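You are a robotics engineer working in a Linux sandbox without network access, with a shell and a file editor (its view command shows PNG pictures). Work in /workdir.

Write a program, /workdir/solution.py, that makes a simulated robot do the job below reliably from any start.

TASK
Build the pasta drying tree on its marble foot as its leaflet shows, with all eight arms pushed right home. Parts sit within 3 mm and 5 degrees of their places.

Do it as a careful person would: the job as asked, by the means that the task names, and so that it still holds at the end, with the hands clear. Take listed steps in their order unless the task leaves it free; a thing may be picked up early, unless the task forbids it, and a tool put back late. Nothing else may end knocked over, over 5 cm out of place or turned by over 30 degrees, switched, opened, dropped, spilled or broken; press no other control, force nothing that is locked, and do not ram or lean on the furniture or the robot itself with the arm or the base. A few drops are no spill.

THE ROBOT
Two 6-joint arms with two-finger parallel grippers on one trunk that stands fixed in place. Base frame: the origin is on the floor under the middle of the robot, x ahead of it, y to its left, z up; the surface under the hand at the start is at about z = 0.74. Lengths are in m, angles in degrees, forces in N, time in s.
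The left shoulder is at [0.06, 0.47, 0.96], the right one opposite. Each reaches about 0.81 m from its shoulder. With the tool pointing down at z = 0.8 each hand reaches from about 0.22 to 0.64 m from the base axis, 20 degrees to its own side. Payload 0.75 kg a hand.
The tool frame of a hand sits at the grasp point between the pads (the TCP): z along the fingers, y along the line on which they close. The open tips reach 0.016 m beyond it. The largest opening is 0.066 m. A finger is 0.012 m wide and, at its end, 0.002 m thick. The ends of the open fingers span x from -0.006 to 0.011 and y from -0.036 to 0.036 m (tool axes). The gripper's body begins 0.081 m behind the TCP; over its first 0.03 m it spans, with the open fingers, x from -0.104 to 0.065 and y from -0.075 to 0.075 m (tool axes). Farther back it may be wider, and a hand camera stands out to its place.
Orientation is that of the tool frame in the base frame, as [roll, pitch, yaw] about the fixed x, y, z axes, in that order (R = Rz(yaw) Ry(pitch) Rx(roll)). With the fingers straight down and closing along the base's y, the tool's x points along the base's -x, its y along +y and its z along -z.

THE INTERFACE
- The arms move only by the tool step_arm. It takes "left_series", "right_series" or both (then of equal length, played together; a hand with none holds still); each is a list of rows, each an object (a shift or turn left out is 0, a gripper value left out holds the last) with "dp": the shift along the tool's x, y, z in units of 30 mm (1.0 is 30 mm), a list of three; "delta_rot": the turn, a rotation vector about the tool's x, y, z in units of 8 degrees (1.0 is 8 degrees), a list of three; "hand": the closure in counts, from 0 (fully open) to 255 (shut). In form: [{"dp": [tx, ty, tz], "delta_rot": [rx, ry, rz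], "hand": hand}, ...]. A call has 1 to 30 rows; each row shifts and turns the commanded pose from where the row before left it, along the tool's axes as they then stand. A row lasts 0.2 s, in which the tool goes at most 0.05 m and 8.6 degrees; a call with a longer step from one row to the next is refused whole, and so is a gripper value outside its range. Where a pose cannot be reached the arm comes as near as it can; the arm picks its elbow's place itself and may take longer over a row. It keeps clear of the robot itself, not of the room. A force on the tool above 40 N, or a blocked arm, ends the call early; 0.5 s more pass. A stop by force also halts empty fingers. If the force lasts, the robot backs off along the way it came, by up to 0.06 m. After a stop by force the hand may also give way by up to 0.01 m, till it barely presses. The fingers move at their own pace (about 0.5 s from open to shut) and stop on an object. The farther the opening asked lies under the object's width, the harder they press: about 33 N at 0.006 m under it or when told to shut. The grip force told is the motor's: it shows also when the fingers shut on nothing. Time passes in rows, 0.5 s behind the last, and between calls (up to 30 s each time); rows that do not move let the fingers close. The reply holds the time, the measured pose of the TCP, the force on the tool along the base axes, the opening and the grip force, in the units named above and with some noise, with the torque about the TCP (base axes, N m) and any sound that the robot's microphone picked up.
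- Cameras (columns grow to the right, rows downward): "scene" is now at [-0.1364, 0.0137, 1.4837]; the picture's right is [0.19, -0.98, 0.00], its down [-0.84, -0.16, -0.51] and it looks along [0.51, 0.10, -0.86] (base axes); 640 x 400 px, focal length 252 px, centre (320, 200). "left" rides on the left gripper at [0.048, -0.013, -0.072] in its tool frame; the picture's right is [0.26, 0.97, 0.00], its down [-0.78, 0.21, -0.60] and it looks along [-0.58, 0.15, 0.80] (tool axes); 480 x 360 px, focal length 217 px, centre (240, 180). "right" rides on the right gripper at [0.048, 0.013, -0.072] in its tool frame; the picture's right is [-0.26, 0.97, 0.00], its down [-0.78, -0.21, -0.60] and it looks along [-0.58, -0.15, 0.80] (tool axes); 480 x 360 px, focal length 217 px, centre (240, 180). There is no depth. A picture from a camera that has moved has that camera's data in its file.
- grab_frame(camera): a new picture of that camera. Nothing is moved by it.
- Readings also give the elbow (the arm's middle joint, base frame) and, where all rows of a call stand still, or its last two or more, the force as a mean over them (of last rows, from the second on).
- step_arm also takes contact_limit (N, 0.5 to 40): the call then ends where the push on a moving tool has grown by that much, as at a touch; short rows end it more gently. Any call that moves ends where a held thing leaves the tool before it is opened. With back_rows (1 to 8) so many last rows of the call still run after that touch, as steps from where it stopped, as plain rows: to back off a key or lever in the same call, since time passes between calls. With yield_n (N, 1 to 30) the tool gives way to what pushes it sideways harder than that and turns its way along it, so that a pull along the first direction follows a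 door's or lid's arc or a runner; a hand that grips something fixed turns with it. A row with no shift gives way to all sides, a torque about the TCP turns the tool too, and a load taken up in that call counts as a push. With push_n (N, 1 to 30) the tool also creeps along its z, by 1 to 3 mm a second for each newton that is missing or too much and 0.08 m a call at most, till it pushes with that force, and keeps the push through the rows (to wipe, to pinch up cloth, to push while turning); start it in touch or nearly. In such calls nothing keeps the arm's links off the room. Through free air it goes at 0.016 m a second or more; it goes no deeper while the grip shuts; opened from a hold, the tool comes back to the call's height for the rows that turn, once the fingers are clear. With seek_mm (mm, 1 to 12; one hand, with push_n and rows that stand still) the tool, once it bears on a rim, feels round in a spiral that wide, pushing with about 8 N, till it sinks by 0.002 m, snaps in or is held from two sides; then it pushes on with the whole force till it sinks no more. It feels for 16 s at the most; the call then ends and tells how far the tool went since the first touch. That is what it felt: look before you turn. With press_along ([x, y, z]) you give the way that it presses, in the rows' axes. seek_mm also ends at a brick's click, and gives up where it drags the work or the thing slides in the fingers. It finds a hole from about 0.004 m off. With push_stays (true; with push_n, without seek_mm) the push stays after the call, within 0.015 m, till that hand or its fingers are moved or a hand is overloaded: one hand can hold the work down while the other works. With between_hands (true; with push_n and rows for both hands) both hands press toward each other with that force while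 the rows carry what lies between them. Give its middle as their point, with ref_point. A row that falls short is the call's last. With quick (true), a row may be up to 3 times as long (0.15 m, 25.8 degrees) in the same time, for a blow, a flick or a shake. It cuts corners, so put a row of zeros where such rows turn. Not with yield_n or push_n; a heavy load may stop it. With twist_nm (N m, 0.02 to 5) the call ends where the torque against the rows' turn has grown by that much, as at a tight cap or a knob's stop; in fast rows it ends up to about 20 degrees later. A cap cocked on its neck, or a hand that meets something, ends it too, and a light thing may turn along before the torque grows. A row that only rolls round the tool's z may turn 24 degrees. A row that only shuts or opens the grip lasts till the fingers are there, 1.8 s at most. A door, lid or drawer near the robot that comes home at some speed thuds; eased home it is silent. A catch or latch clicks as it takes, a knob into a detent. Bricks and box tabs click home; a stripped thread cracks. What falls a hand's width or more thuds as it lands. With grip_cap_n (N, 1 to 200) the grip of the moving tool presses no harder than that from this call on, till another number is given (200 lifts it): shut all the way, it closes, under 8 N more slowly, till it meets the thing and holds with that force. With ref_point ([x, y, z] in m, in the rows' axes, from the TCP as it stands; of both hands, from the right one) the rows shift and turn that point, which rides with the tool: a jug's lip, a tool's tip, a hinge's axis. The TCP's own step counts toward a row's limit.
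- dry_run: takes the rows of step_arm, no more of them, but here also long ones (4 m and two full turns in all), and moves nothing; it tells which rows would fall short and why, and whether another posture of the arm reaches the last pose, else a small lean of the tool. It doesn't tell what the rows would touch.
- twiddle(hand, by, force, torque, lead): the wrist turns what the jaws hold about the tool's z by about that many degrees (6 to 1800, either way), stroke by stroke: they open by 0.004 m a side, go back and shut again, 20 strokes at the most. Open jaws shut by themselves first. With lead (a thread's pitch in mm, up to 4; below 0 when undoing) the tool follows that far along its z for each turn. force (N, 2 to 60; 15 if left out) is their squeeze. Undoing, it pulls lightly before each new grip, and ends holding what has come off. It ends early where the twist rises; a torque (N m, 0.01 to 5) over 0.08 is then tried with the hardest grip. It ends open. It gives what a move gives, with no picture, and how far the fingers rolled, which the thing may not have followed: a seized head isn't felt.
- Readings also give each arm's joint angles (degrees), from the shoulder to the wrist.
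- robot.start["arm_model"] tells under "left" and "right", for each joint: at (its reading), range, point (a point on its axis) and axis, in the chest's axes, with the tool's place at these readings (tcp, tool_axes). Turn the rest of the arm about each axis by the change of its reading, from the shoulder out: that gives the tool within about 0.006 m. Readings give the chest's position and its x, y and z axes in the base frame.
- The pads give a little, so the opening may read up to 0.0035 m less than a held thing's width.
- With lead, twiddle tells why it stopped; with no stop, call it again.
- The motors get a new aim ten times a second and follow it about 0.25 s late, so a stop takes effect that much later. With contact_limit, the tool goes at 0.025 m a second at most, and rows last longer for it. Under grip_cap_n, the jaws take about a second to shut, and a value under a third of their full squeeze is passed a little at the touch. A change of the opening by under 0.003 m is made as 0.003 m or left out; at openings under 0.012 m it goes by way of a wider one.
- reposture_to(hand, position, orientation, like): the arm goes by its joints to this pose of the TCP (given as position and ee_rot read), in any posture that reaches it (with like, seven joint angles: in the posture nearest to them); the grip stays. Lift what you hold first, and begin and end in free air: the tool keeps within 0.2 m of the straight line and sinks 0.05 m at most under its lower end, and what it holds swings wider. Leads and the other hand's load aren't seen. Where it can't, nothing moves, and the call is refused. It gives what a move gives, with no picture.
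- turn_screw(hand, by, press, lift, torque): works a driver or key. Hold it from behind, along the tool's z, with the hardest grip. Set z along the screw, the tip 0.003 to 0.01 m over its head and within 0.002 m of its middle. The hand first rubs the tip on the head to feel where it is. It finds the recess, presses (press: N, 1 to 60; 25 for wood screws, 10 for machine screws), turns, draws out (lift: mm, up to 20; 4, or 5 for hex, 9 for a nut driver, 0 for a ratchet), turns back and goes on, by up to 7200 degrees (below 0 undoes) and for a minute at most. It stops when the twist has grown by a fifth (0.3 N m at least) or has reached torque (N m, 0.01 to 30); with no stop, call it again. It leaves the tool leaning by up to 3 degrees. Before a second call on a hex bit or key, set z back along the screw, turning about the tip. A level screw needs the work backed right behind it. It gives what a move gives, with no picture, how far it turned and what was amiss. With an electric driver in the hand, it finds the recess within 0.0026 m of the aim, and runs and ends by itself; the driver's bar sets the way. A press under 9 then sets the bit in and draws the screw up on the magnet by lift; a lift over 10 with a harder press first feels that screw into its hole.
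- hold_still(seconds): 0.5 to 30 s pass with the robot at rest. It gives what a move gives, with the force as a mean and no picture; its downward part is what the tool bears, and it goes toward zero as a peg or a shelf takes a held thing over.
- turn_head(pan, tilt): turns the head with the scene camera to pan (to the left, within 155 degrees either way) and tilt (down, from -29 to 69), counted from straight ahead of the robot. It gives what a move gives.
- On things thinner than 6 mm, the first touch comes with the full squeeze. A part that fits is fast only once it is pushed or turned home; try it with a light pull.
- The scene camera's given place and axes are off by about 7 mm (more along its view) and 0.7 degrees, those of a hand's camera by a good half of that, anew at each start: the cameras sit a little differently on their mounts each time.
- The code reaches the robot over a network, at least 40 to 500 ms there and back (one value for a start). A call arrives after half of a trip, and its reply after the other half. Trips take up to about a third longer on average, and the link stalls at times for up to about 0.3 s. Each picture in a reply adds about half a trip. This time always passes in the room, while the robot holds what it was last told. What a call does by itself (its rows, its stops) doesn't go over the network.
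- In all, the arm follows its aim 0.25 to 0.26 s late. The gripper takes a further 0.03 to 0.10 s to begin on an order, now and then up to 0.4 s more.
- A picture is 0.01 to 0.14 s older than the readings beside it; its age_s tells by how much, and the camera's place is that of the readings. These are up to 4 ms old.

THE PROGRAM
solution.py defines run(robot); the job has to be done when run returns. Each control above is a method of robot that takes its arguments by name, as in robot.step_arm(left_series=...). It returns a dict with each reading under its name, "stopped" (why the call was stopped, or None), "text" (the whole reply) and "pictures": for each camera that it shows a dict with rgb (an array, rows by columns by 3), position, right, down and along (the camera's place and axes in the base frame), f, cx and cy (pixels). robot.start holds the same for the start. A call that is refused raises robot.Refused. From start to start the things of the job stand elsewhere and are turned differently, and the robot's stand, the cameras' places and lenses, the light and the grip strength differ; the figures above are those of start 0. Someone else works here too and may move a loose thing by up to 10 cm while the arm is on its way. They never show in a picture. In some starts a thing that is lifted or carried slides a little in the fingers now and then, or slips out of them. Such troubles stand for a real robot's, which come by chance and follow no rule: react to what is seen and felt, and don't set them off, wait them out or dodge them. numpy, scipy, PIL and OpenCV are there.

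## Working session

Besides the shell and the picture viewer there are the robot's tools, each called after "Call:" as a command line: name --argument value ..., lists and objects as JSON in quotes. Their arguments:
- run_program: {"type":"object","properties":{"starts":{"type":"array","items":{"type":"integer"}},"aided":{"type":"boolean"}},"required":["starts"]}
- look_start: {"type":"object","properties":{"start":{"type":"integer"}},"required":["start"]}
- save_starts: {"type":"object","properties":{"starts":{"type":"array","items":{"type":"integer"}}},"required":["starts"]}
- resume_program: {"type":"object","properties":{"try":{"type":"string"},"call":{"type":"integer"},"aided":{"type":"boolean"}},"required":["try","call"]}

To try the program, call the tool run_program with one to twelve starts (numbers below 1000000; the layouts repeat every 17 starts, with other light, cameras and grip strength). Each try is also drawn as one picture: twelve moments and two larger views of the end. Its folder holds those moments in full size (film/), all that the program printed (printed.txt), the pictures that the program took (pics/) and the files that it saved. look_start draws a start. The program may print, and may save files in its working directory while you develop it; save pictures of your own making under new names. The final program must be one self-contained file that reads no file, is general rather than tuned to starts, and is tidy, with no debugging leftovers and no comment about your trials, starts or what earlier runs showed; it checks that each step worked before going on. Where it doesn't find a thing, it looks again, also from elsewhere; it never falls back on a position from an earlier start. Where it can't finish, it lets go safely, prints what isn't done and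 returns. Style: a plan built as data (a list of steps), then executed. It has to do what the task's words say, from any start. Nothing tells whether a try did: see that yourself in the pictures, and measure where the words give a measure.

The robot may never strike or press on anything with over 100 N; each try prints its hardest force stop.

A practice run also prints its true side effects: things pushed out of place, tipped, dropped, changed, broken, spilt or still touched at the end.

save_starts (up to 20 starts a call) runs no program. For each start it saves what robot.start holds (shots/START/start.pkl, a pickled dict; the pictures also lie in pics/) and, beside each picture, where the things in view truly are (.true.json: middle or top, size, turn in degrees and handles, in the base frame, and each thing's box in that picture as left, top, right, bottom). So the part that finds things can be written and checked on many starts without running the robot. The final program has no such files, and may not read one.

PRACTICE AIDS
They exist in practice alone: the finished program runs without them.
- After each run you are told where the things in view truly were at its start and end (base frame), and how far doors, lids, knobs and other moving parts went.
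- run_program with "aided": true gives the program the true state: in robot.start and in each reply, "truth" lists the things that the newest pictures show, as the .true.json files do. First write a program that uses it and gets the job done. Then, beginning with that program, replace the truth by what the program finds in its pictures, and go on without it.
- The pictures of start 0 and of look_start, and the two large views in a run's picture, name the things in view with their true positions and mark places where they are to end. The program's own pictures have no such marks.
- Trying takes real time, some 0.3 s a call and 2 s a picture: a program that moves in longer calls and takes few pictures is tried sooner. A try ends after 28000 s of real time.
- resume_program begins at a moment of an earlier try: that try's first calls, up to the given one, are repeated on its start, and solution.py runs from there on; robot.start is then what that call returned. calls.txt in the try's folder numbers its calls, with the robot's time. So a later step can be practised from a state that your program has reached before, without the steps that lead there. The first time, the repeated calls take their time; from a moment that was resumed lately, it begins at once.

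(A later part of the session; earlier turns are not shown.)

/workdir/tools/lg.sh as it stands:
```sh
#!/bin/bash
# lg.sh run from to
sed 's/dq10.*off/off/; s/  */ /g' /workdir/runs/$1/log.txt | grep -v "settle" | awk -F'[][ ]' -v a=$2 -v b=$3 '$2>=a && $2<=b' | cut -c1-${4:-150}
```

Call:
run_program --starts '[239,240,241,242,243,244,245,246,247,248,249,250]' --aided true

```text
start 239: the program ran to its end; ended at 1355 s after 598 calls; force stops 0; side effects: none; picture: runs/046_start239/film.png
truly, at the start (base frame, m): marble foot middle [0.497, -0.041, 0.76], turned -116.0 degrees; tall column middle [0.452, 0.168, 0.812], turned 16.0 degrees; dark hub middle [0.373, 0.223, 0.765], turned 135.0 degrees; short spacer middle [0.511, 0.27, 0.767], turned -82.0 degrees; teal hub middle [0.346, -0.082, 0.765], turned 19.0 degrees; ball finial middle [0.452, 0.345, 0.766], turned 19.0 degrees; drying arm middle [0.364, -0.307, 0.761], turned 0.0 degrees; drying arm middle [0.398, -0.302, 0.761], turned 0.0 degrees; drying arm middle [0.433, -0.297, 0.761], turned 0.0 degrees; drying arm middle [0.467, -0.292, 0.761], turned 0.0 degrees; drying arm middle [0.502, -0.286, 0.761], turned 0.0 degrees; drying arm middle [0.537, -0.281, 0.761], turned 0.0 degrees; drying arm middle [0.571, -0.276, 0.761], turned 0.0 degrees; drying arm middle [0.606, -0.271, 0.761], turned 0.0 degrees; arm rest middle [0.485, -0.289, 0.75], turned -82.0 degrees; leaflet middle [0.749, -0.22, 0.873], turned -90.0 degrees
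truly, at the end (base frame, m): marble foot middle [0.424, -0.003, 0.76], turned -44.0 degrees; tall column middle [0.424, -0.003, 0.838], turned 135.0 degrees; dark hub middle [0.424, -0.003, 0.921], turned -44.0 degrees; short spacer middle [0.424, -0.003, 0.959], turned -44.0 degrees; teal hub middle [0.424, -0.003, 0.997], turned -134.0 degrees; ball finial middle [0.424, -0.003, 1.034], turned 46.0 degrees; drying arm middle [0.505, 0.0, 0.919], turned -179.0 degrees; drying arm middle [0.421, 0.078, 0.919], turned -89.0 degrees; drying arm middle [0.343, -0.006, 0.919], turned 1.0 degrees; drying arm middle [0.427, -0.084, 0.919], turned 91.0 degrees; drying arm middle [0.482, -0.06, 0.995], turned 136.0 degrees; drying arm middle [0.482, 0.054, 0.995], turned -135.0 degrees; drying arm middle [0.367, 0.055, 0.995], turned -45.0 degrees; drying arm middle [0.367, -0.061, 0.995], turned 131.0 degrees
[598] calls 598 pics 140 cpu 81

start 240: the program ran to its end; ended at 1302 s after 546 calls; force stops 0; side effects: none; picture: runs/046_start240/film.png
truly, at the start (base frame, m): marble foot middle [0.437, 0.084, 0.76], turned -116.0 degrees; tall column middle [0.584, 0.178, 0.812], turned -52.0 degrees; dark hub middle [0.422, 0.321, 0.765], turned 42.0 degrees; short spacer middle [0.498, 0.39, 0.767], turned -93.0 degrees; teal hub middle [0.546, 0.29, 0.765], turned 43.0 degrees; ball finial middle [0.4, 0.226, 0.766], turned 70.0 degrees; drying arm middle [0.352, -0.114, 0.761], turned 0.0 degrees; drying arm middle [0.386, -0.123, 0.761], turned 0.0 degrees; drying arm middle [0.419, -0.133, 0.761], turned 0.0 degrees; drying arm middle [0.453, -0.142, 0.761], turned 0.0 degrees; drying arm middle [0.487, -0.152, 0.761], turned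 0.0 degrees; drying arm middle [0.521, -0.161, 0.761], turned 0.0 degrees; drying arm middle [0.554, -0.171, 0.761], turned 0.0 degrees; drying arm middle [0.588, -0.18, 0.761], turned 0.0 degrees; arm rest middle [0.47, -0.147, 0.75], turned -106.0 degrees
truly, at the end (base frame, m): marble foot middle [0.437, 0.086, 0.76], turned -33.0 degrees; tall column middle [0.437, 0.086, 0.838], turned 58.0 degrees; dark hub middle [0.437, 0.086, 0.921], turned 58.0 degrees; short spacer middle [0.437, 0.086, 0.959], turned 58.0 degrees; teal hub middle [0.437, 0.086, 0.997], turned 148.0 degrees; ball finial middle [0.437, 0.086, 1.034], turned -32.0 degrees; drying arm middle [0.516, 0.106, 0.919], turned -167.0 degrees; drying arm middle [0.417, 0.165, 0.919], turned -76.0 degrees; drying arm middle [0.358, 0.066, 0.919], turned 14.0 degrees; drying arm middle [0.457, 0.007, 0.919], turned 104.0 degrees; drying arm middle [0.505, 0.041, 0.995], turned 147.0 degrees; drying arm middle [0.481, 0.153, 0.995], turned -123.0 degrees; drying arm middle [0.369, 0.13, 0.995], turned -32.0 degrees; drying arm middle [0.393, 0.017, 0.995], turned 58.0 degrees
[546] calls 546 pics 127 cpu 67

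start 241: the program ran to its end; ended at 1347 s after 614 calls; force stops 0; side effects: none; picture: runs/046_start241/film.png
truly, at the start (base frame, m): marble foot middle [0.411, 0.025, 0.76], turned -116.0 degrees; tall column middle [0.372, 0.262, 0.812], turned -9.0 degrees; dark hub middle [0.263, 0.369, 0.765], turned 145.0 degrees; short spacer middle [0.33, 0.177, 0.767], turned 122.0 degrees; teal hub middle [0.461, 0.332, 0.765], turned 152.0 degrees; ball finial middle [0.22, 0.211, 0.766], turned 97.0 degrees; drying arm middle [0.237, -0.288, 0.761], turned 0.0 degrees; drying arm middle [0.27, -0.275, 0.761], turned 0.0 degrees; drying arm middle [0.302, -0.263, 0.761], turned 0.0 degrees; drying arm middle [0.335, -0.25, 0.761], turned 0.0 degrees; drying arm middle [0.368, -0.238, 0.761], turned 0.0 degrees; drying arm middle [0.4, -0.225, 0.761], turned 0.0 degrees; drying arm middle [0.433, -0.213, 0.761], turned 0.0 degrees; drying arm middle [0.466, -0.2, 0.761], turned 0.0 degrees; arm rest middle [0.351, -0.244, 0.75], turned -69.0 degrees; leaflet middle [0.638, -0.175, 0.873], turned -92.0 degrees
truly, at the end (base frame, m): marble foot middle [0.364, 0.02, 0.76], turned 43.0 degrees; tall column middle [0.364, 0.02, 0.838], turned -138.0 degrees; dark hub middle [0.364, 0.02, 0.921], turned 42.0 degrees; short spacer middle [0.364, 0.019, 0.959], turned 42.0 degrees; teal hub middle [0.365, 0.019, 0.997], turned -139.0 degrees; ball finial middle [0.364, 0.019, 1.034], turned -139.0 degrees; drying arm middle [0.446, 0.017, 0.919], turned 177.0 degrees; drying arm middle [0.367, 0.101, 0.919], turned -93.0 degrees; drying arm middle [0.283, 0.022, 0.919], turned -3.0 degrees; drying arm middle [0.362, -0.062, 0.919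], turned 3.0 degrees; drying arm middle [0.418, -0.043, 0.995], turned 131.0 degrees; drying arm middle [0.425, 0.073, 0.995], turned -139.0 degrees; drying arm middle [0.31, 0.079, 0.995], turned -48.0 degrees; drying arm middle [0.303, -0.033, 0.995], turned 41.0 degrees
[129] trouble (put the dark hub on the column): the dark hub is turned another way
[337] trouble (put the spacer on the dark hub): the spacer was not seen where it should be
[614] calls 614 pics 142 cpu 76

start 242: the program ran to its end; ended at 1204 s after 613 calls; force stops 0; side effects: none; picture: runs/046_start242/film.png
truly, at the start (base frame, m): marble foot middle [0.485, -0.086, 0.76], turned -107.0 degrees; tall column middle [0.397, 0.189, 0.812], turned 42.0 degrees; dark hub middle [0.495, 0.241, 0.765], turned -64.0 degrees; short spacer middle [0.434, 0.36, 0.767], turned 117.0 degrees; teal hub middle [0.438, 0.073, 0.765], turned 178.0 degrees; ball finial middle [0.336, 0.049, 0.766], turned 24.0 degrees; drying arm middle [0.359, -0.309, 0.761], turned 0.0 degrees; drying arm middle [0.394, -0.309, 0.761], turned 0.0 degrees; drying arm middle [0.429, -0.308, 0.761], turned 0.0 degrees; drying arm middle [0.464, -0.307, 0.761], turned 0.0 degrees; drying arm middle [0.499, -0.306, 0.761], turned 0.0 degrees; drying arm middle [0.534, -0.305, 0.761], turned 0.0 degrees; drying arm middle [0.569, -0.305, 0.761], turned 0.0 degrees; drying arm middle [0.604, -0.304, 0.761], turned 0.0 degrees; arm rest middle [0.481, -0.307, 0.75], turned -89.0 degrees; leaflet middle [0.749, -0.22, 0.873], turned -90.0 degrees
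truly, at the end (base frame, m): marble foot middle [0.424, -0.005, 0.76], turned -41.0 degrees; tall column middle [0.424, -0.005, 0.838], turned 48.0 degrees; dark hub middle [0.424, -0.005, 0.921], turned -41.0 degrees; short spacer middle [0.424, -0.005, 0.959], turned 139.0 degrees; teal hub middle [0.424, -0.005, 0.997], turned 139.0 degrees; ball finial middle [0.424, -0.005, 1.034], turned 49.0 degrees; drying arm middle [0.505, 0.002, 0.919], turned -176.0 degrees; drying arm middle [0.416, 0.076, 0.919], turned -86.0 degrees; drying arm middle [0.342, -0.012, 0.919], turned 4.0 degrees; drying arm middle [0.431, -0.086, 0.919], turned 94.0 degrees; drying arm middle [0.485, -0.059, 0.995], turned 138.0 degrees; drying arm middle [0.478, 0.056, 0.995], turned -131.0 degrees; drying arm middle [0.363, 0.049, 0.995], turned -41.0 degrees; drying arm middle [0.369, -0.065, 0.995], turned 48.0 degrees
[276] trouble (push arm 4 of 4 home in the dark hub): the arm 3 slipped in the right hand
[483] trouble (push arm 3 of 4 home in the teal hub): the arm 6 is not seen to lie right in the right hand
[613] calls 613 pics 143 cpu 71

start 243: the program ran to its end; ended at 1232 s after 624 calls; force stops 0; side effects: none; picture: runs/046_start243/film.png
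truly, at the start (base frame, m): marble foot middle [0.421, -0.003, 0.76], turned 179.0 degrees; tall column middle [0.567, -0.003, 0.812], turned -67.0 degrees; dark hub middle [0.427, 0.343, 0.765], turned -118.0 degrees; short spacer middle [0.302, 0.192, 0.767], turned 3.0 degrees; teal hub middle [0.452, 0.211, 0.765], turned -26.0 degrees; ball finial middle [0.297, 0.299, 0.766], turned 116.0 degrees; drying arm middle [0.301, -0.182, 0.761], turned 0.0 degrees; drying arm middle [0.336, -0.183, 0.761], turned 0.0 degrees; drying arm middle [0.371, -0.185, 0.761], turned 0.0 degrees; drying arm middle [0.406, -0.187, 0.761], turned 0.0 degrees; drying arm middle [0.441, -0.189, 0.761], turned 0.0 degrees; drying arm middle [0.476, -0.191, 0.761], turned 0.0 degrees; drying arm middle [0.511, -0.192, 0.761], turned 0.0 degrees; drying arm middle [0.546, -0.194, 0.761], turned 0.0 degrees; arm rest middle [0.424, -0.188, 0.75], turned -93.0 degrees; leaflet middle [0.715, -0.225, 0.873], turned -89.0 degrees
truly, at the end (base frame, m): marble foot middle [0.368, 0.031, 0.76], turned -46.0 degrees; tall column middle [0.368, 0.031, 0.838], turned 134.0 degrees; dark hub middle [0.368, 0.031, 0.921], turned 44.0 degrees; short spacer middle [0.367, 0.031, 0.959], turned -47.0 degrees; teal hub middle [0.367, 0.031, 0.997], turned 44.0 degrees; ball finial middle [0.367, 0.031, 1.034], turned 44.0 degrees; drying arm middle [0.449, 0.032, 0.919], turned 180.0 degrees; drying arm middle [0.367, 0.112, 0.919], turned -90.0 degrees; drying arm middle [0.286, 0.03, 0.919], turned 0.0 degrees; drying arm middle [0.368, -0.051, 0.919], turned 90.0 degrees; drying arm middle [0.422, -0.029, 0.995], turned 133.0 degrees; drying arm middle [0.427, 0.086, 0.995], turned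 -137.0 degrees; drying arm middle [0.312, 0.09, 0.995], turned -47.0 degrees; drying arm middle [0.308, -0.024, 0.995], turned 43.0 degrees
[23] trouble (make room for the tree): the spacer was not seen where it should be
[92] trouble (put the column on the foot): the column could not be taken as it lay
[624] calls 624 pics 137 cpu 73

start 244: the program ran to its end; ended at 1158 s after 574 calls; force stops 0; side effects: none; picture: runs/046_start244/film.png
truly, at the start (base frame, m): marble foot middle [0.385, 0.021, 0.76], turned -90.0 degrees; tall column middle [0.459, 0.196, 0.812], turned -146.0 degrees; dark hub middle [0.533, -0.007, 0.765], turned 164.0 degrees; short spacer middle [0.436, 0.314, 0.767], turned 58.0 degrees; teal hub middle [0.53, 0.114, 0.765], turned -104.0 degrees; ball finial middle [0.543, 0.317, 0.766], turned 117.0 degrees; drying arm middle [0.284, -0.232, 0.761], turned 0.0 degrees; drying arm middle [0.319, -0.234, 0.761], turned 0.0 degrees; drying arm middle [0.354, -0.236, 0.761], turned 0.0 degrees; drying arm middle [0.389, -0.237, 0.761], turned 0.0 degrees; drying arm middle [0.424, -0.239, 0.761], turned 0.0 degrees; drying arm middle [0.459, -0.24, 0.761], turned 0.0 degrees; drying arm middle [0.494, -0.242, 0.761], turned 0.0 degrees; drying arm middle [0.529, -0.243, 0.761], turned 0.0 degrees; arm rest middle [0.406, -0.238, 0.75], turned -93.0 degrees; leaflet middle [0.694, -0.177, 0.873], turned -89.0 degrees
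truly, at the end (base frame, m): marble foot middle [0.388, 0.022, 0.76], turned 54.0 degrees; tall column middle [0.388, 0.022, 0.838], turned -126.0 degrees; dark hub middle [0.388, 0.022, 0.921], turned -37.0 degrees; short spacer middle [0.388, 0.022, 0.959], turned -129.0 degrees; teal hub middle [0.388, 0.022, 0.997], turned 50.0 degrees; ball finial middle [0.388, 0.022, 1.034], turned 140.0 degrees; drying arm middle [0.468, 0.034, 0.919], turned -172.0 degrees; drying arm middle [0.375, 0.103, 0.919], turned -82.0 degrees; drying arm middle [0.307, 0.009, 0.919], turned 8.0 degrees; drying arm middle [0.4, -0.059, 0.919], turned 98.0 degrees; drying arm middle [0.45, -0.03, 0.995], turned 140.0 degrees; drying arm middle [0.44, 0.084, 0.995], turned -130.0 degrees; drying arm middle [0.324, 0.072, 0.995], turned -39.0 degrees; drying arm middle [0.335, -0.04, 0.995], turned 50.0 degrees
[574] calls 574 pics 128 cpu 71

start 245: the program ran to its end; ended at 1207 s after 622 calls; force stops 0; side effects: none; picture: runs/046_start245/film.png
truly, at the start (base frame, m): marble foot middle [0.32, -0.057, 0.76], turned -83.0 degrees; tall column middle [0.38, 0.242, 0.812], turned -6.0 degrees; dark hub middle [0.276, 0.326, 0.765], turned 88.0 degrees; short spacer middle [0.498, 0.088, 0.767], turned 150.0 degrees; teal hub middle [0.331, 0.13, 0.765], turned 128.0 degrees; ball finial middle [0.238, 0.121, 0.766], turned -81.0 degrees; drying arm middle [0.248, -0.308, 0.761], turned 0.0 degrees; drying arm middle [0.283, -0.31, 0.761], turned 0.0 degrees; drying arm middle [0.318, -0.313, 0.761], turned 0.0 degrees; drying arm middle [0.353, -0.316, 0.761], turned 0.0 degrees; drying arm middle [0.388, -0.319, 0.761], turned 0.0 degrees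; drying arm middle [0.423, -0.321, 0.761], turned 0.0 degrees; drying arm middle [0.458, -0.324, 0.761], turned 0.0 degrees; drying arm middle [0.493, -0.327, 0.761], turned 0.0 degrees; arm rest middle [0.37, -0.317, 0.75], turned -94.0 degrees; leaflet middle [0.654, -0.278, 0.873], turned -90.0 degrees
truly, at the end (base frame, m): marble foot middle [0.322, -0.054, 0.76], turned 49.0 degrees; tall column middle [0.322, -0.054, 0.838], turned 139.0 degrees; dark hub middle [0.322, -0.054, 0.921], turned -132.0 degrees; short spacer middle [0.322, -0.054, 0.959], turned -44.0 degrees; teal hub middle [0.323, -0.054, 0.997], turned -44.0 degrees; ball finial middle [0.323, -0.054, 1.034], turned 46.0 degrees; drying arm middle [0.403, -0.048, 0.919], turned -177.0 degrees; drying arm middle [0.316, 0.027, 0.919], turned -87.0 degrees; drying arm middle [0.241, -0.06, 0.919], turned 3.0 degrees; drying arm middle [0.328, -0.135, 0.919], turned 93.0 degrees; drying arm middle [0.38, -0.111, 0.995], turned 136.0 degrees; drying arm middle [0.378, 0.005, 0.995], turned -134.0 degrees; drying arm middle [0.264, 0.003, 0.995], turned -44.0 degrees; drying arm middle [0.265, -0.111, 0.995], turned 46.0 degrees; arm rest middle [0.377, -0.318, 0.75], turned -94.0 degrees
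[403] trouble (push arm 1 of 4 home in the teal hub): the arm 7 does not go into its fit
[565] trouble (push arm 4 of 4 home in the teal hub): the arm 3 does not go into its fit
[622] calls 622 pics 145 cpu 77

start 246: the program ran to its end; ended at 1214 s after 599 calls; force stops 0; side effects: none; picture: runs/046_start246/film.png
truly, at the start (base frame, m): marble foot middle [0.385, -0.126, 0.76], turned -154.0 degrees; tall column middle [0.524, 0.3, 0.812], turned -17.0 degrees; dark hub middle [0.325, 0.267, 0.765], turned 166.0 degrees; short spacer middle [0.514, 0.115, 0.767], turned -25.0 degrees; teal hub middle [0.515, 0.028, 0.765], turned 176.0 degrees; ball finial middle [0.509, 0.225, 0.766], turned -60.0 degrees; drying arm middle [0.318, -0.359, 0.761], turned 0.0 degrees; drying arm middle [0.353, -0.36, 0.761], turned 0.0 degrees; drying arm middle [0.388, -0.361, 0.761], turned 0.0 degrees; drying arm middle [0.423, -0.361, 0.761], turned 0.0 degrees; drying arm middle [0.458, -0.362, 0.761], turned 0.0 degrees; drying arm middle [0.493, -0.363, 0.761], turned 0.0 degrees; drying arm middle [0.528, -0.363, 0.761], turned 0.0 degrees; drying arm middle [0.563, -0.364, 0.761], turned 0.0 degrees; arm rest middle [0.44, -0.362, 0.75], turned -91.0 degrees; leaflet middle [0.699, -0.27, 0.873], turned -90.0 degrees
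truly, at the end (base frame, m): marble foot middle [0.374, -0.031, 0.76], turned -45.0 degrees; tall column middle [0.374, -0.031, 0.838], turned -45.0 degrees; dark hub middle [0.373, -0.032, 0.921], turned -45.0 degrees; short spacer middle [0.373, -0.032, 0.959], turned 44.0 degrees; teal hub middle [0.373, -0.032, 0.997], turned -136.0 degrees; ball finial middle [0.373, -0.032, 1.034], turned -136.0 degrees; drying arm middle [0.455, -0.03, 0.919], turned -180.0 degrees; drying arm middle [0.372, 0.05, 0.919], turned -90.0 degrees; drying arm middle [0.292, -0.033, 0.919], turned 0.0 degrees; drying arm middle [0.375, -0.113, 0.919], turned 90.0 degrees; drying arm middle [0.429, -0.09, 0.995], turned 134.0 degrees; drying arm middle [0.432, 0.024, 0.995], turned -136.0 degrees; drying arm middle [0.317, 0.027, 0.995], turned -46.0 degrees; drying arm middle [0.314, -0.087, 0.995], turned 44.0 degrees; arm rest middle [0.438, -0.362, 0.75], turned -91.0 degrees
[599] calls 599 pics 136 cpu 66

start 247: the program ran to its end; ended at 1196 s after 607 calls; force stops 0; side effects: none; picture: runs/046_start247/film.png
truly, at the start (base frame, m): marble foot middle [0.528, -0.201, 0.76], turned 156.0 degrees; tall column middle [0.541, -0.041, 0.812], turned -84.0 degrees; dark hub middle [0.578, 0.095, 0.765], turned -117.0 degrees; short spacer middle [0.43, 0.268, 0.767], turned -32.0 degrees; teal hub middle [0.46, 0.118, 0.765], turned -74.0 degrees; drying arm middle [0.365, -0.41, 0.761], turned 0.0 degrees; drying arm middle [0.4, -0.411, 0.761], turned 0.0 degrees; drying arm middle [0.435, -0.412, 0.761], turned 0.0 degrees; drying arm middle [0.47, -0.413, 0.761], turned 0.0 degrees; drying arm middle [0.505, -0.415, 0.761], turned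 0.0 degrees; drying arm middle [0.54, -0.416, 0.761], turned 0.0 degrees; drying arm middle [0.575, -0.417, 0.761], turned 0.0 degrees; drying arm middle [0.61, -0.418, 0.761], turned 0.0 degrees; arm rest middle [0.488, -0.414, 0.75], turned -92.0 degrees; leaflet middle [0.799, -0.32, 0.873], turned -90.0 degrees
truly, at the end (base frame, m): marble foot middle [0.423, -0.012, 0.76], turned -43.0 degrees; tall column middle [0.423, -0.012, 0.838], turned 46.0 degrees; dark hub middle [0.423, -0.012, 0.921], turned -45.0 degrees; short spacer middle [0.423, -0.012, 0.959], turned 134.0 degrees; teal hub middle [0.423, -0.012, 0.997], turned -47.0 degrees; ball finial middle [0.423, -0.012, 1.034], turned 44.0 degrees; drying arm middle [0.504, -0.011, 0.919], turned -180.0 degrees; drying arm middle [0.422, 0.07, 0.919], turned -90.0 degrees; drying arm middle [0.342, -0.014, 0.919], turned 0.0 degrees; drying arm middle [0.425, -0.094, 0.919], turned 90.0 degrees; drying arm middle [0.479, -0.071, 0.995], turned 134.0 degrees; drying arm middle [0.481, 0.045, 0.995], turned -136.0 degrees; drying arm middle [0.368, 0.048, 0.995], turned -47.0 degrees; drying arm middle [0.363, -0.067, 0.995], turned 43.0 degrees; arm rest middle [0.485, -0.414, 0.75], turned -92.0 degrees
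[71] trouble (bring the foot within reach): the foot slipped in the right hand
[607] calls 607 pics 137 cpu 72

start 248: the program ran to its end; ended at 1103 s after 578 calls; force stops 0; side effects: none; picture: runs/046_start248/film.png
truly, at the start (base frame, m): marble foot middle [0.592, 0.084, 0.76], turned 7.0 degrees; tall column middle [0.539, 0.215, 0.812], turned -3.0 degrees; dark hub middle [0.43, 0.099, 0.765], turned -98.0 degrees; short spacer middle [0.591, 0.31, 0.767], turned -44.0 degrees; teal hub middle [0.686, 0.382, 0.765], turned 150.0 degrees; ball finial middle [0.488, 0.406, 0.766], turned 172.0 degrees; drying arm middle [0.457, -0.254, 0.761], turned 0.0 degrees; drying arm middle [0.491, -0.262, 0.761], turned 0.0 degrees; drying arm middle [0.525, -0.269, 0.761], turned 0.0 degrees; drying arm middle [0.559, -0.276, 0.761], turned 0.0 degrees; drying arm middle [0.594, -0.283, 0.761], turned 0.0 degrees; drying arm middle [0.628, -0.29, 0.761], turned 0.0 degrees; drying arm middle [0.662, -0.297, 0.761], turned 0.0 degrees; drying arm middle [0.696, -0.304, 0.761], turned 0.0 degrees; arm rest middle [0.577, -0.279, 0.75], turned -102.0 degrees
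truly, at the end (base frame, m): marble foot middle [0.502, 0.076, 0.76], turned 146.0 degrees; tall column middle [0.502, 0.076, 0.838], turned 146.0 degrees; dark hub middle [0.502, 0.076, 0.921], turned -33.0 degrees; short spacer middle [0.502, 0.076, 0.959], turned -33.0 degrees; teal hub middle [0.502, 0.076, 0.997], turned 147.0 degrees; ball finial middle [0.502, 0.076, 1.034], turned -124.0 degrees; drying arm middle [0.581, 0.095, 0.919], turned -167.0 degrees; drying arm middle [0.483, 0.155, 0.919], turned -77.0 degrees; drying arm middle [0.423, 0.057, 0.919], turned 13.0 degrees; drying arm middle [0.522, -0.003, 0.919], turned 103.0 degrees; drying arm middle [0.57, 0.031, 0.995], turned 146.0 degrees; drying arm middle [0.547, 0.144, 0.995], turned -123.0 degrees; drying arm middle [0.435, 0.122, 0.995], turned -33.0 degrees; drying arm middle [0.457, 0.009, 0.995], turned 142.0 degrees
[578] calls 578 pics 130 cpu 67

start 249: the program ran to its end; ended at 1091 s after 559 calls; force stops 0; side effects: none; picture: runs/046_start249/film.png
truly, at the start (base frame, m): marble foot middle [0.411, -0.083, 0.76], turned -102.0 degrees; tall column middle [0.493, 0.049, 0.812], turned 121.0 degrees; dark hub middle [0.562, 0.122, 0.765], turned 3.0 degrees; short spacer middle [0.4, 0.31, 0.767], turned 59.0 degrees; teal hub middle [0.374, 0.121, 0.765], turned -41.0 degrees; ball finial middle [0.44, 0.23, 0.766], turned -104.0 degrees; drying arm middle [0.314, -0.283, 0.761], turned 0.0 degrees; drying arm middle [0.349, -0.283, 0.761], turned 0.0 degrees; drying arm middle [0.384, -0.282, 0.761], turned 0.0 degrees; drying arm middle [0.419, -0.281, 0.761], turned 0.0 degrees; drying arm middle [0.454, -0.281, 0.761], turned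 0.0 degrees; drying arm middle [0.489, -0.28, 0.761], turned 0.0 degrees; drying arm middle [0.524, -0.279, 0.761], turned 0.0 degrees; drying arm middle [0.559, -0.279, 0.761], turned 0.0 degrees; arm rest middle [0.437, -0.281, 0.75], turned -89.0 degrees
truly, at the end (base frame, m): marble foot middle [0.388, -0.026, 0.76], turned 43.0 degrees; tall column middle [0.388, -0.026, 0.838], turned -47.0 degrees; dark hub middle [0.388, -0.026, 0.921], turned 134.0 degrees; short spacer middle [0.388, -0.026, 0.959], turned 133.0 degrees; teal hub middle [0.388, -0.026, 0.997], turned 132.0 degrees; ball finial middle [0.388, -0.026, 1.034], turned -48.0 degrees; drying arm middle [0.469, -0.026, 0.919], turned 179.0 degrees; drying arm middle [0.388, 0.056, 0.919], turned -91.0 degrees; drying arm middle [0.306, -0.026, 0.919], turned -1.0 degrees; drying arm middle [0.387, -0.108, 0.919], turned 89.0 degrees; drying arm middle [0.442, -0.087, 0.995], turned 132.0 degrees; drying arm middle [0.448, 0.028, 0.995], turned -138.0 degrees; drying arm middle [0.334, 0.034, 0.995], turned -48.0 degrees; drying arm middle [0.327, -0.081, 0.995], turned 42.0 degrees
[559] calls 559 pics 128 cpu 67

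start 250: the program ran to its end; ended at 1364 s after 710 calls; force stops 0; side effects: none; picture: runs/046_start250/film.png
truly, at the start (base frame, m): marble foot middle [0.461, -0.118, 0.76], turned -67.0 degrees; tall column middle [0.403, 0.245, 0.812], turned 57.0 degrees; dark hub middle [0.336, 0.034, 0.765], turned -96.0 degrees; short spacer middle [0.313, 0.148, 0.767], turned 9.0 degrees; teal hub middle [0.31, -0.142, 0.765], turned -15.0 degrees; ball finial middle [0.452, 0.103, 0.766], turned -171.0 degrees; drying arm middle [0.282, -0.427, 0.761], turned 0.0 degrees; drying arm middle [0.314, -0.414, 0.761], turned 0.0 degrees; drying arm middle [0.346, -0.4, 0.761], turned 0.0 degrees; drying arm middle [0.379, -0.387, 0.761], turned 0.0 degrees; drying arm middle [0.411, -0.373, 0.761], turned 0.0 degrees; drying arm middle [0.443, -0.36, 0.761], turned 0.0 degrees; drying arm middle [0.476, -0.347, 0.761], turned 0.0 degrees; drying arm middle [0.508, -0.333, 0.761], turned 0.0 degrees; arm rest middle [0.395, -0.38, 0.75], turned -68.0 degrees
truly, at the end (base frame, m): marble foot middle [0.391, -0.028, 0.76], turned 45.0 degrees; tall column middle [0.39, -0.028, 0.838], turned 45.0 degrees; dark hub middle [0.39, -0.028, 0.921], turned -45.0 degrees; short spacer middle [0.39, -0.028, 0.959], turned 134.0 degrees; teal hub middle [0.39, -0.028, 0.997], turned -137.0 degrees; ball finial middle [0.39, -0.028, 1.034], turned -47.0 degrees; drying arm middle [0.472, -0.027, 0.919], turned -180.0 degrees; drying arm middle [0.389, 0.054, 0.919], turned -90.0 degrees; drying arm middle [0.309, -0.029, 0.919], turned 0.0 degrees; drying arm middle [0.392, -0.109, 0.919], turned 90.0 degrees; drying arm middle [0.446,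 -0.088, 0.995], turned 133.0 degrees; drying arm middle [0.451, 0.026, 0.995], turned -138.0 degrees; drying arm middle [0.336, 0.032, 0.995], turned -48.0 degrees; drying arm middle [0.33, -0.083, 0.995], turned 42.0 degrees; arm rest middle [0.397, -0.38, 0.75], turned -67.0 degrees
[156] trouble (bring the foot within reach): the foot slipped in the right hand
[710] calls 710 pics 167 cpu 97
```

```bash
cd /workdir && ls runs/046_start250 | grep -v "^pic[0-9]\|^fit\|^truth\|^state" | head; grep -l "truly" -r runs/046_start250 --include=*.txt --include=*.json | head -3; tools/lg.sh 046_start242 474 500 170 | grep -v "ident.*NO"
```

```text
calls.txt
film
film.png
log.txt
pics
printed.txt
solution.py
[477 952s] pic 112 left
[477 952s] track teal hub OK 0.95/191 0.95/191 [ 0. 0. 0. -0.1 -0. 0. ]
[478 952s] pic 113 right
[478 952s] track arm 6 OK 0.51/51 0.73/41 [-1.7 -1.5 -7. -7.5 7.9 0.3]
[478 952s] track foot OK 1.00/29 [-2.1 0.6 -0.2 0.1 0.1 -0.1]
[478 952s] track column OK 1.00/98 [ 0.8 -0.1 -0.4 0. 0.2 4.7]
[478 952s] track dark hub OK 0.91/127 [-0.3 0.5 -0.4 0.2 -0.3 2.5]
[478 952s] track spacer OK 0.97/37 [-0. 0.1 0.8 -0.1 0. 0.5]
[478 952s] track teal hub OK 0.83/36 [ 0.1 -0.1 0.2 0. 0.1 -0.1]
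[480 956s] pic 114 left
[480 956s] track arm 6 OK 0.67/42 0.74/34 [-2.2 -0.7 -0.8 -0.5 0.5 -0.1]
[483 959s] pic 115 right
[483 959s] track arm 6 OK 0.35/55 0.96/57 [-0. -0.1 -7.5 -3.1 2.9 -0.3]
[483 959s] ## trouble (push arm 3 of 4 home in the teal hub): the arm 6 is not seen to lie right in the right hand
[483 959s] SET DOWN arm 6 [ 565.2 -310.7 761. ]
[488 974s] push right [ 1.3 0.8 9.3 0.4 -0.4 -0. ] F [-22.2 -4.8 16.5] other [ 0.1 -0. -0.1] off 
[492 978s] pic 116 right
[492 978s] track arm 6 OK 0.93/144 [ 0. -2.4 -6.6 -1.5 0. 0.2]
[494 983s] pic 117 right
[494 983s] track arm 6 OK 0.99/143 [ 0.1 -2.5 0.2 -0.3 -0.3 -0. ]
[496 988s] pic 118 right
[496 988s] track arm 6 OK 0.99/173 [ 0.9 -2. -0.6 -0.2 -1.8 -0. ]
[499 997s] pic 119 right
[499 997s] track arm 6 OK 0.99/150 [-0.1 -1. 0.4 0.6 0.6 0.1]
```

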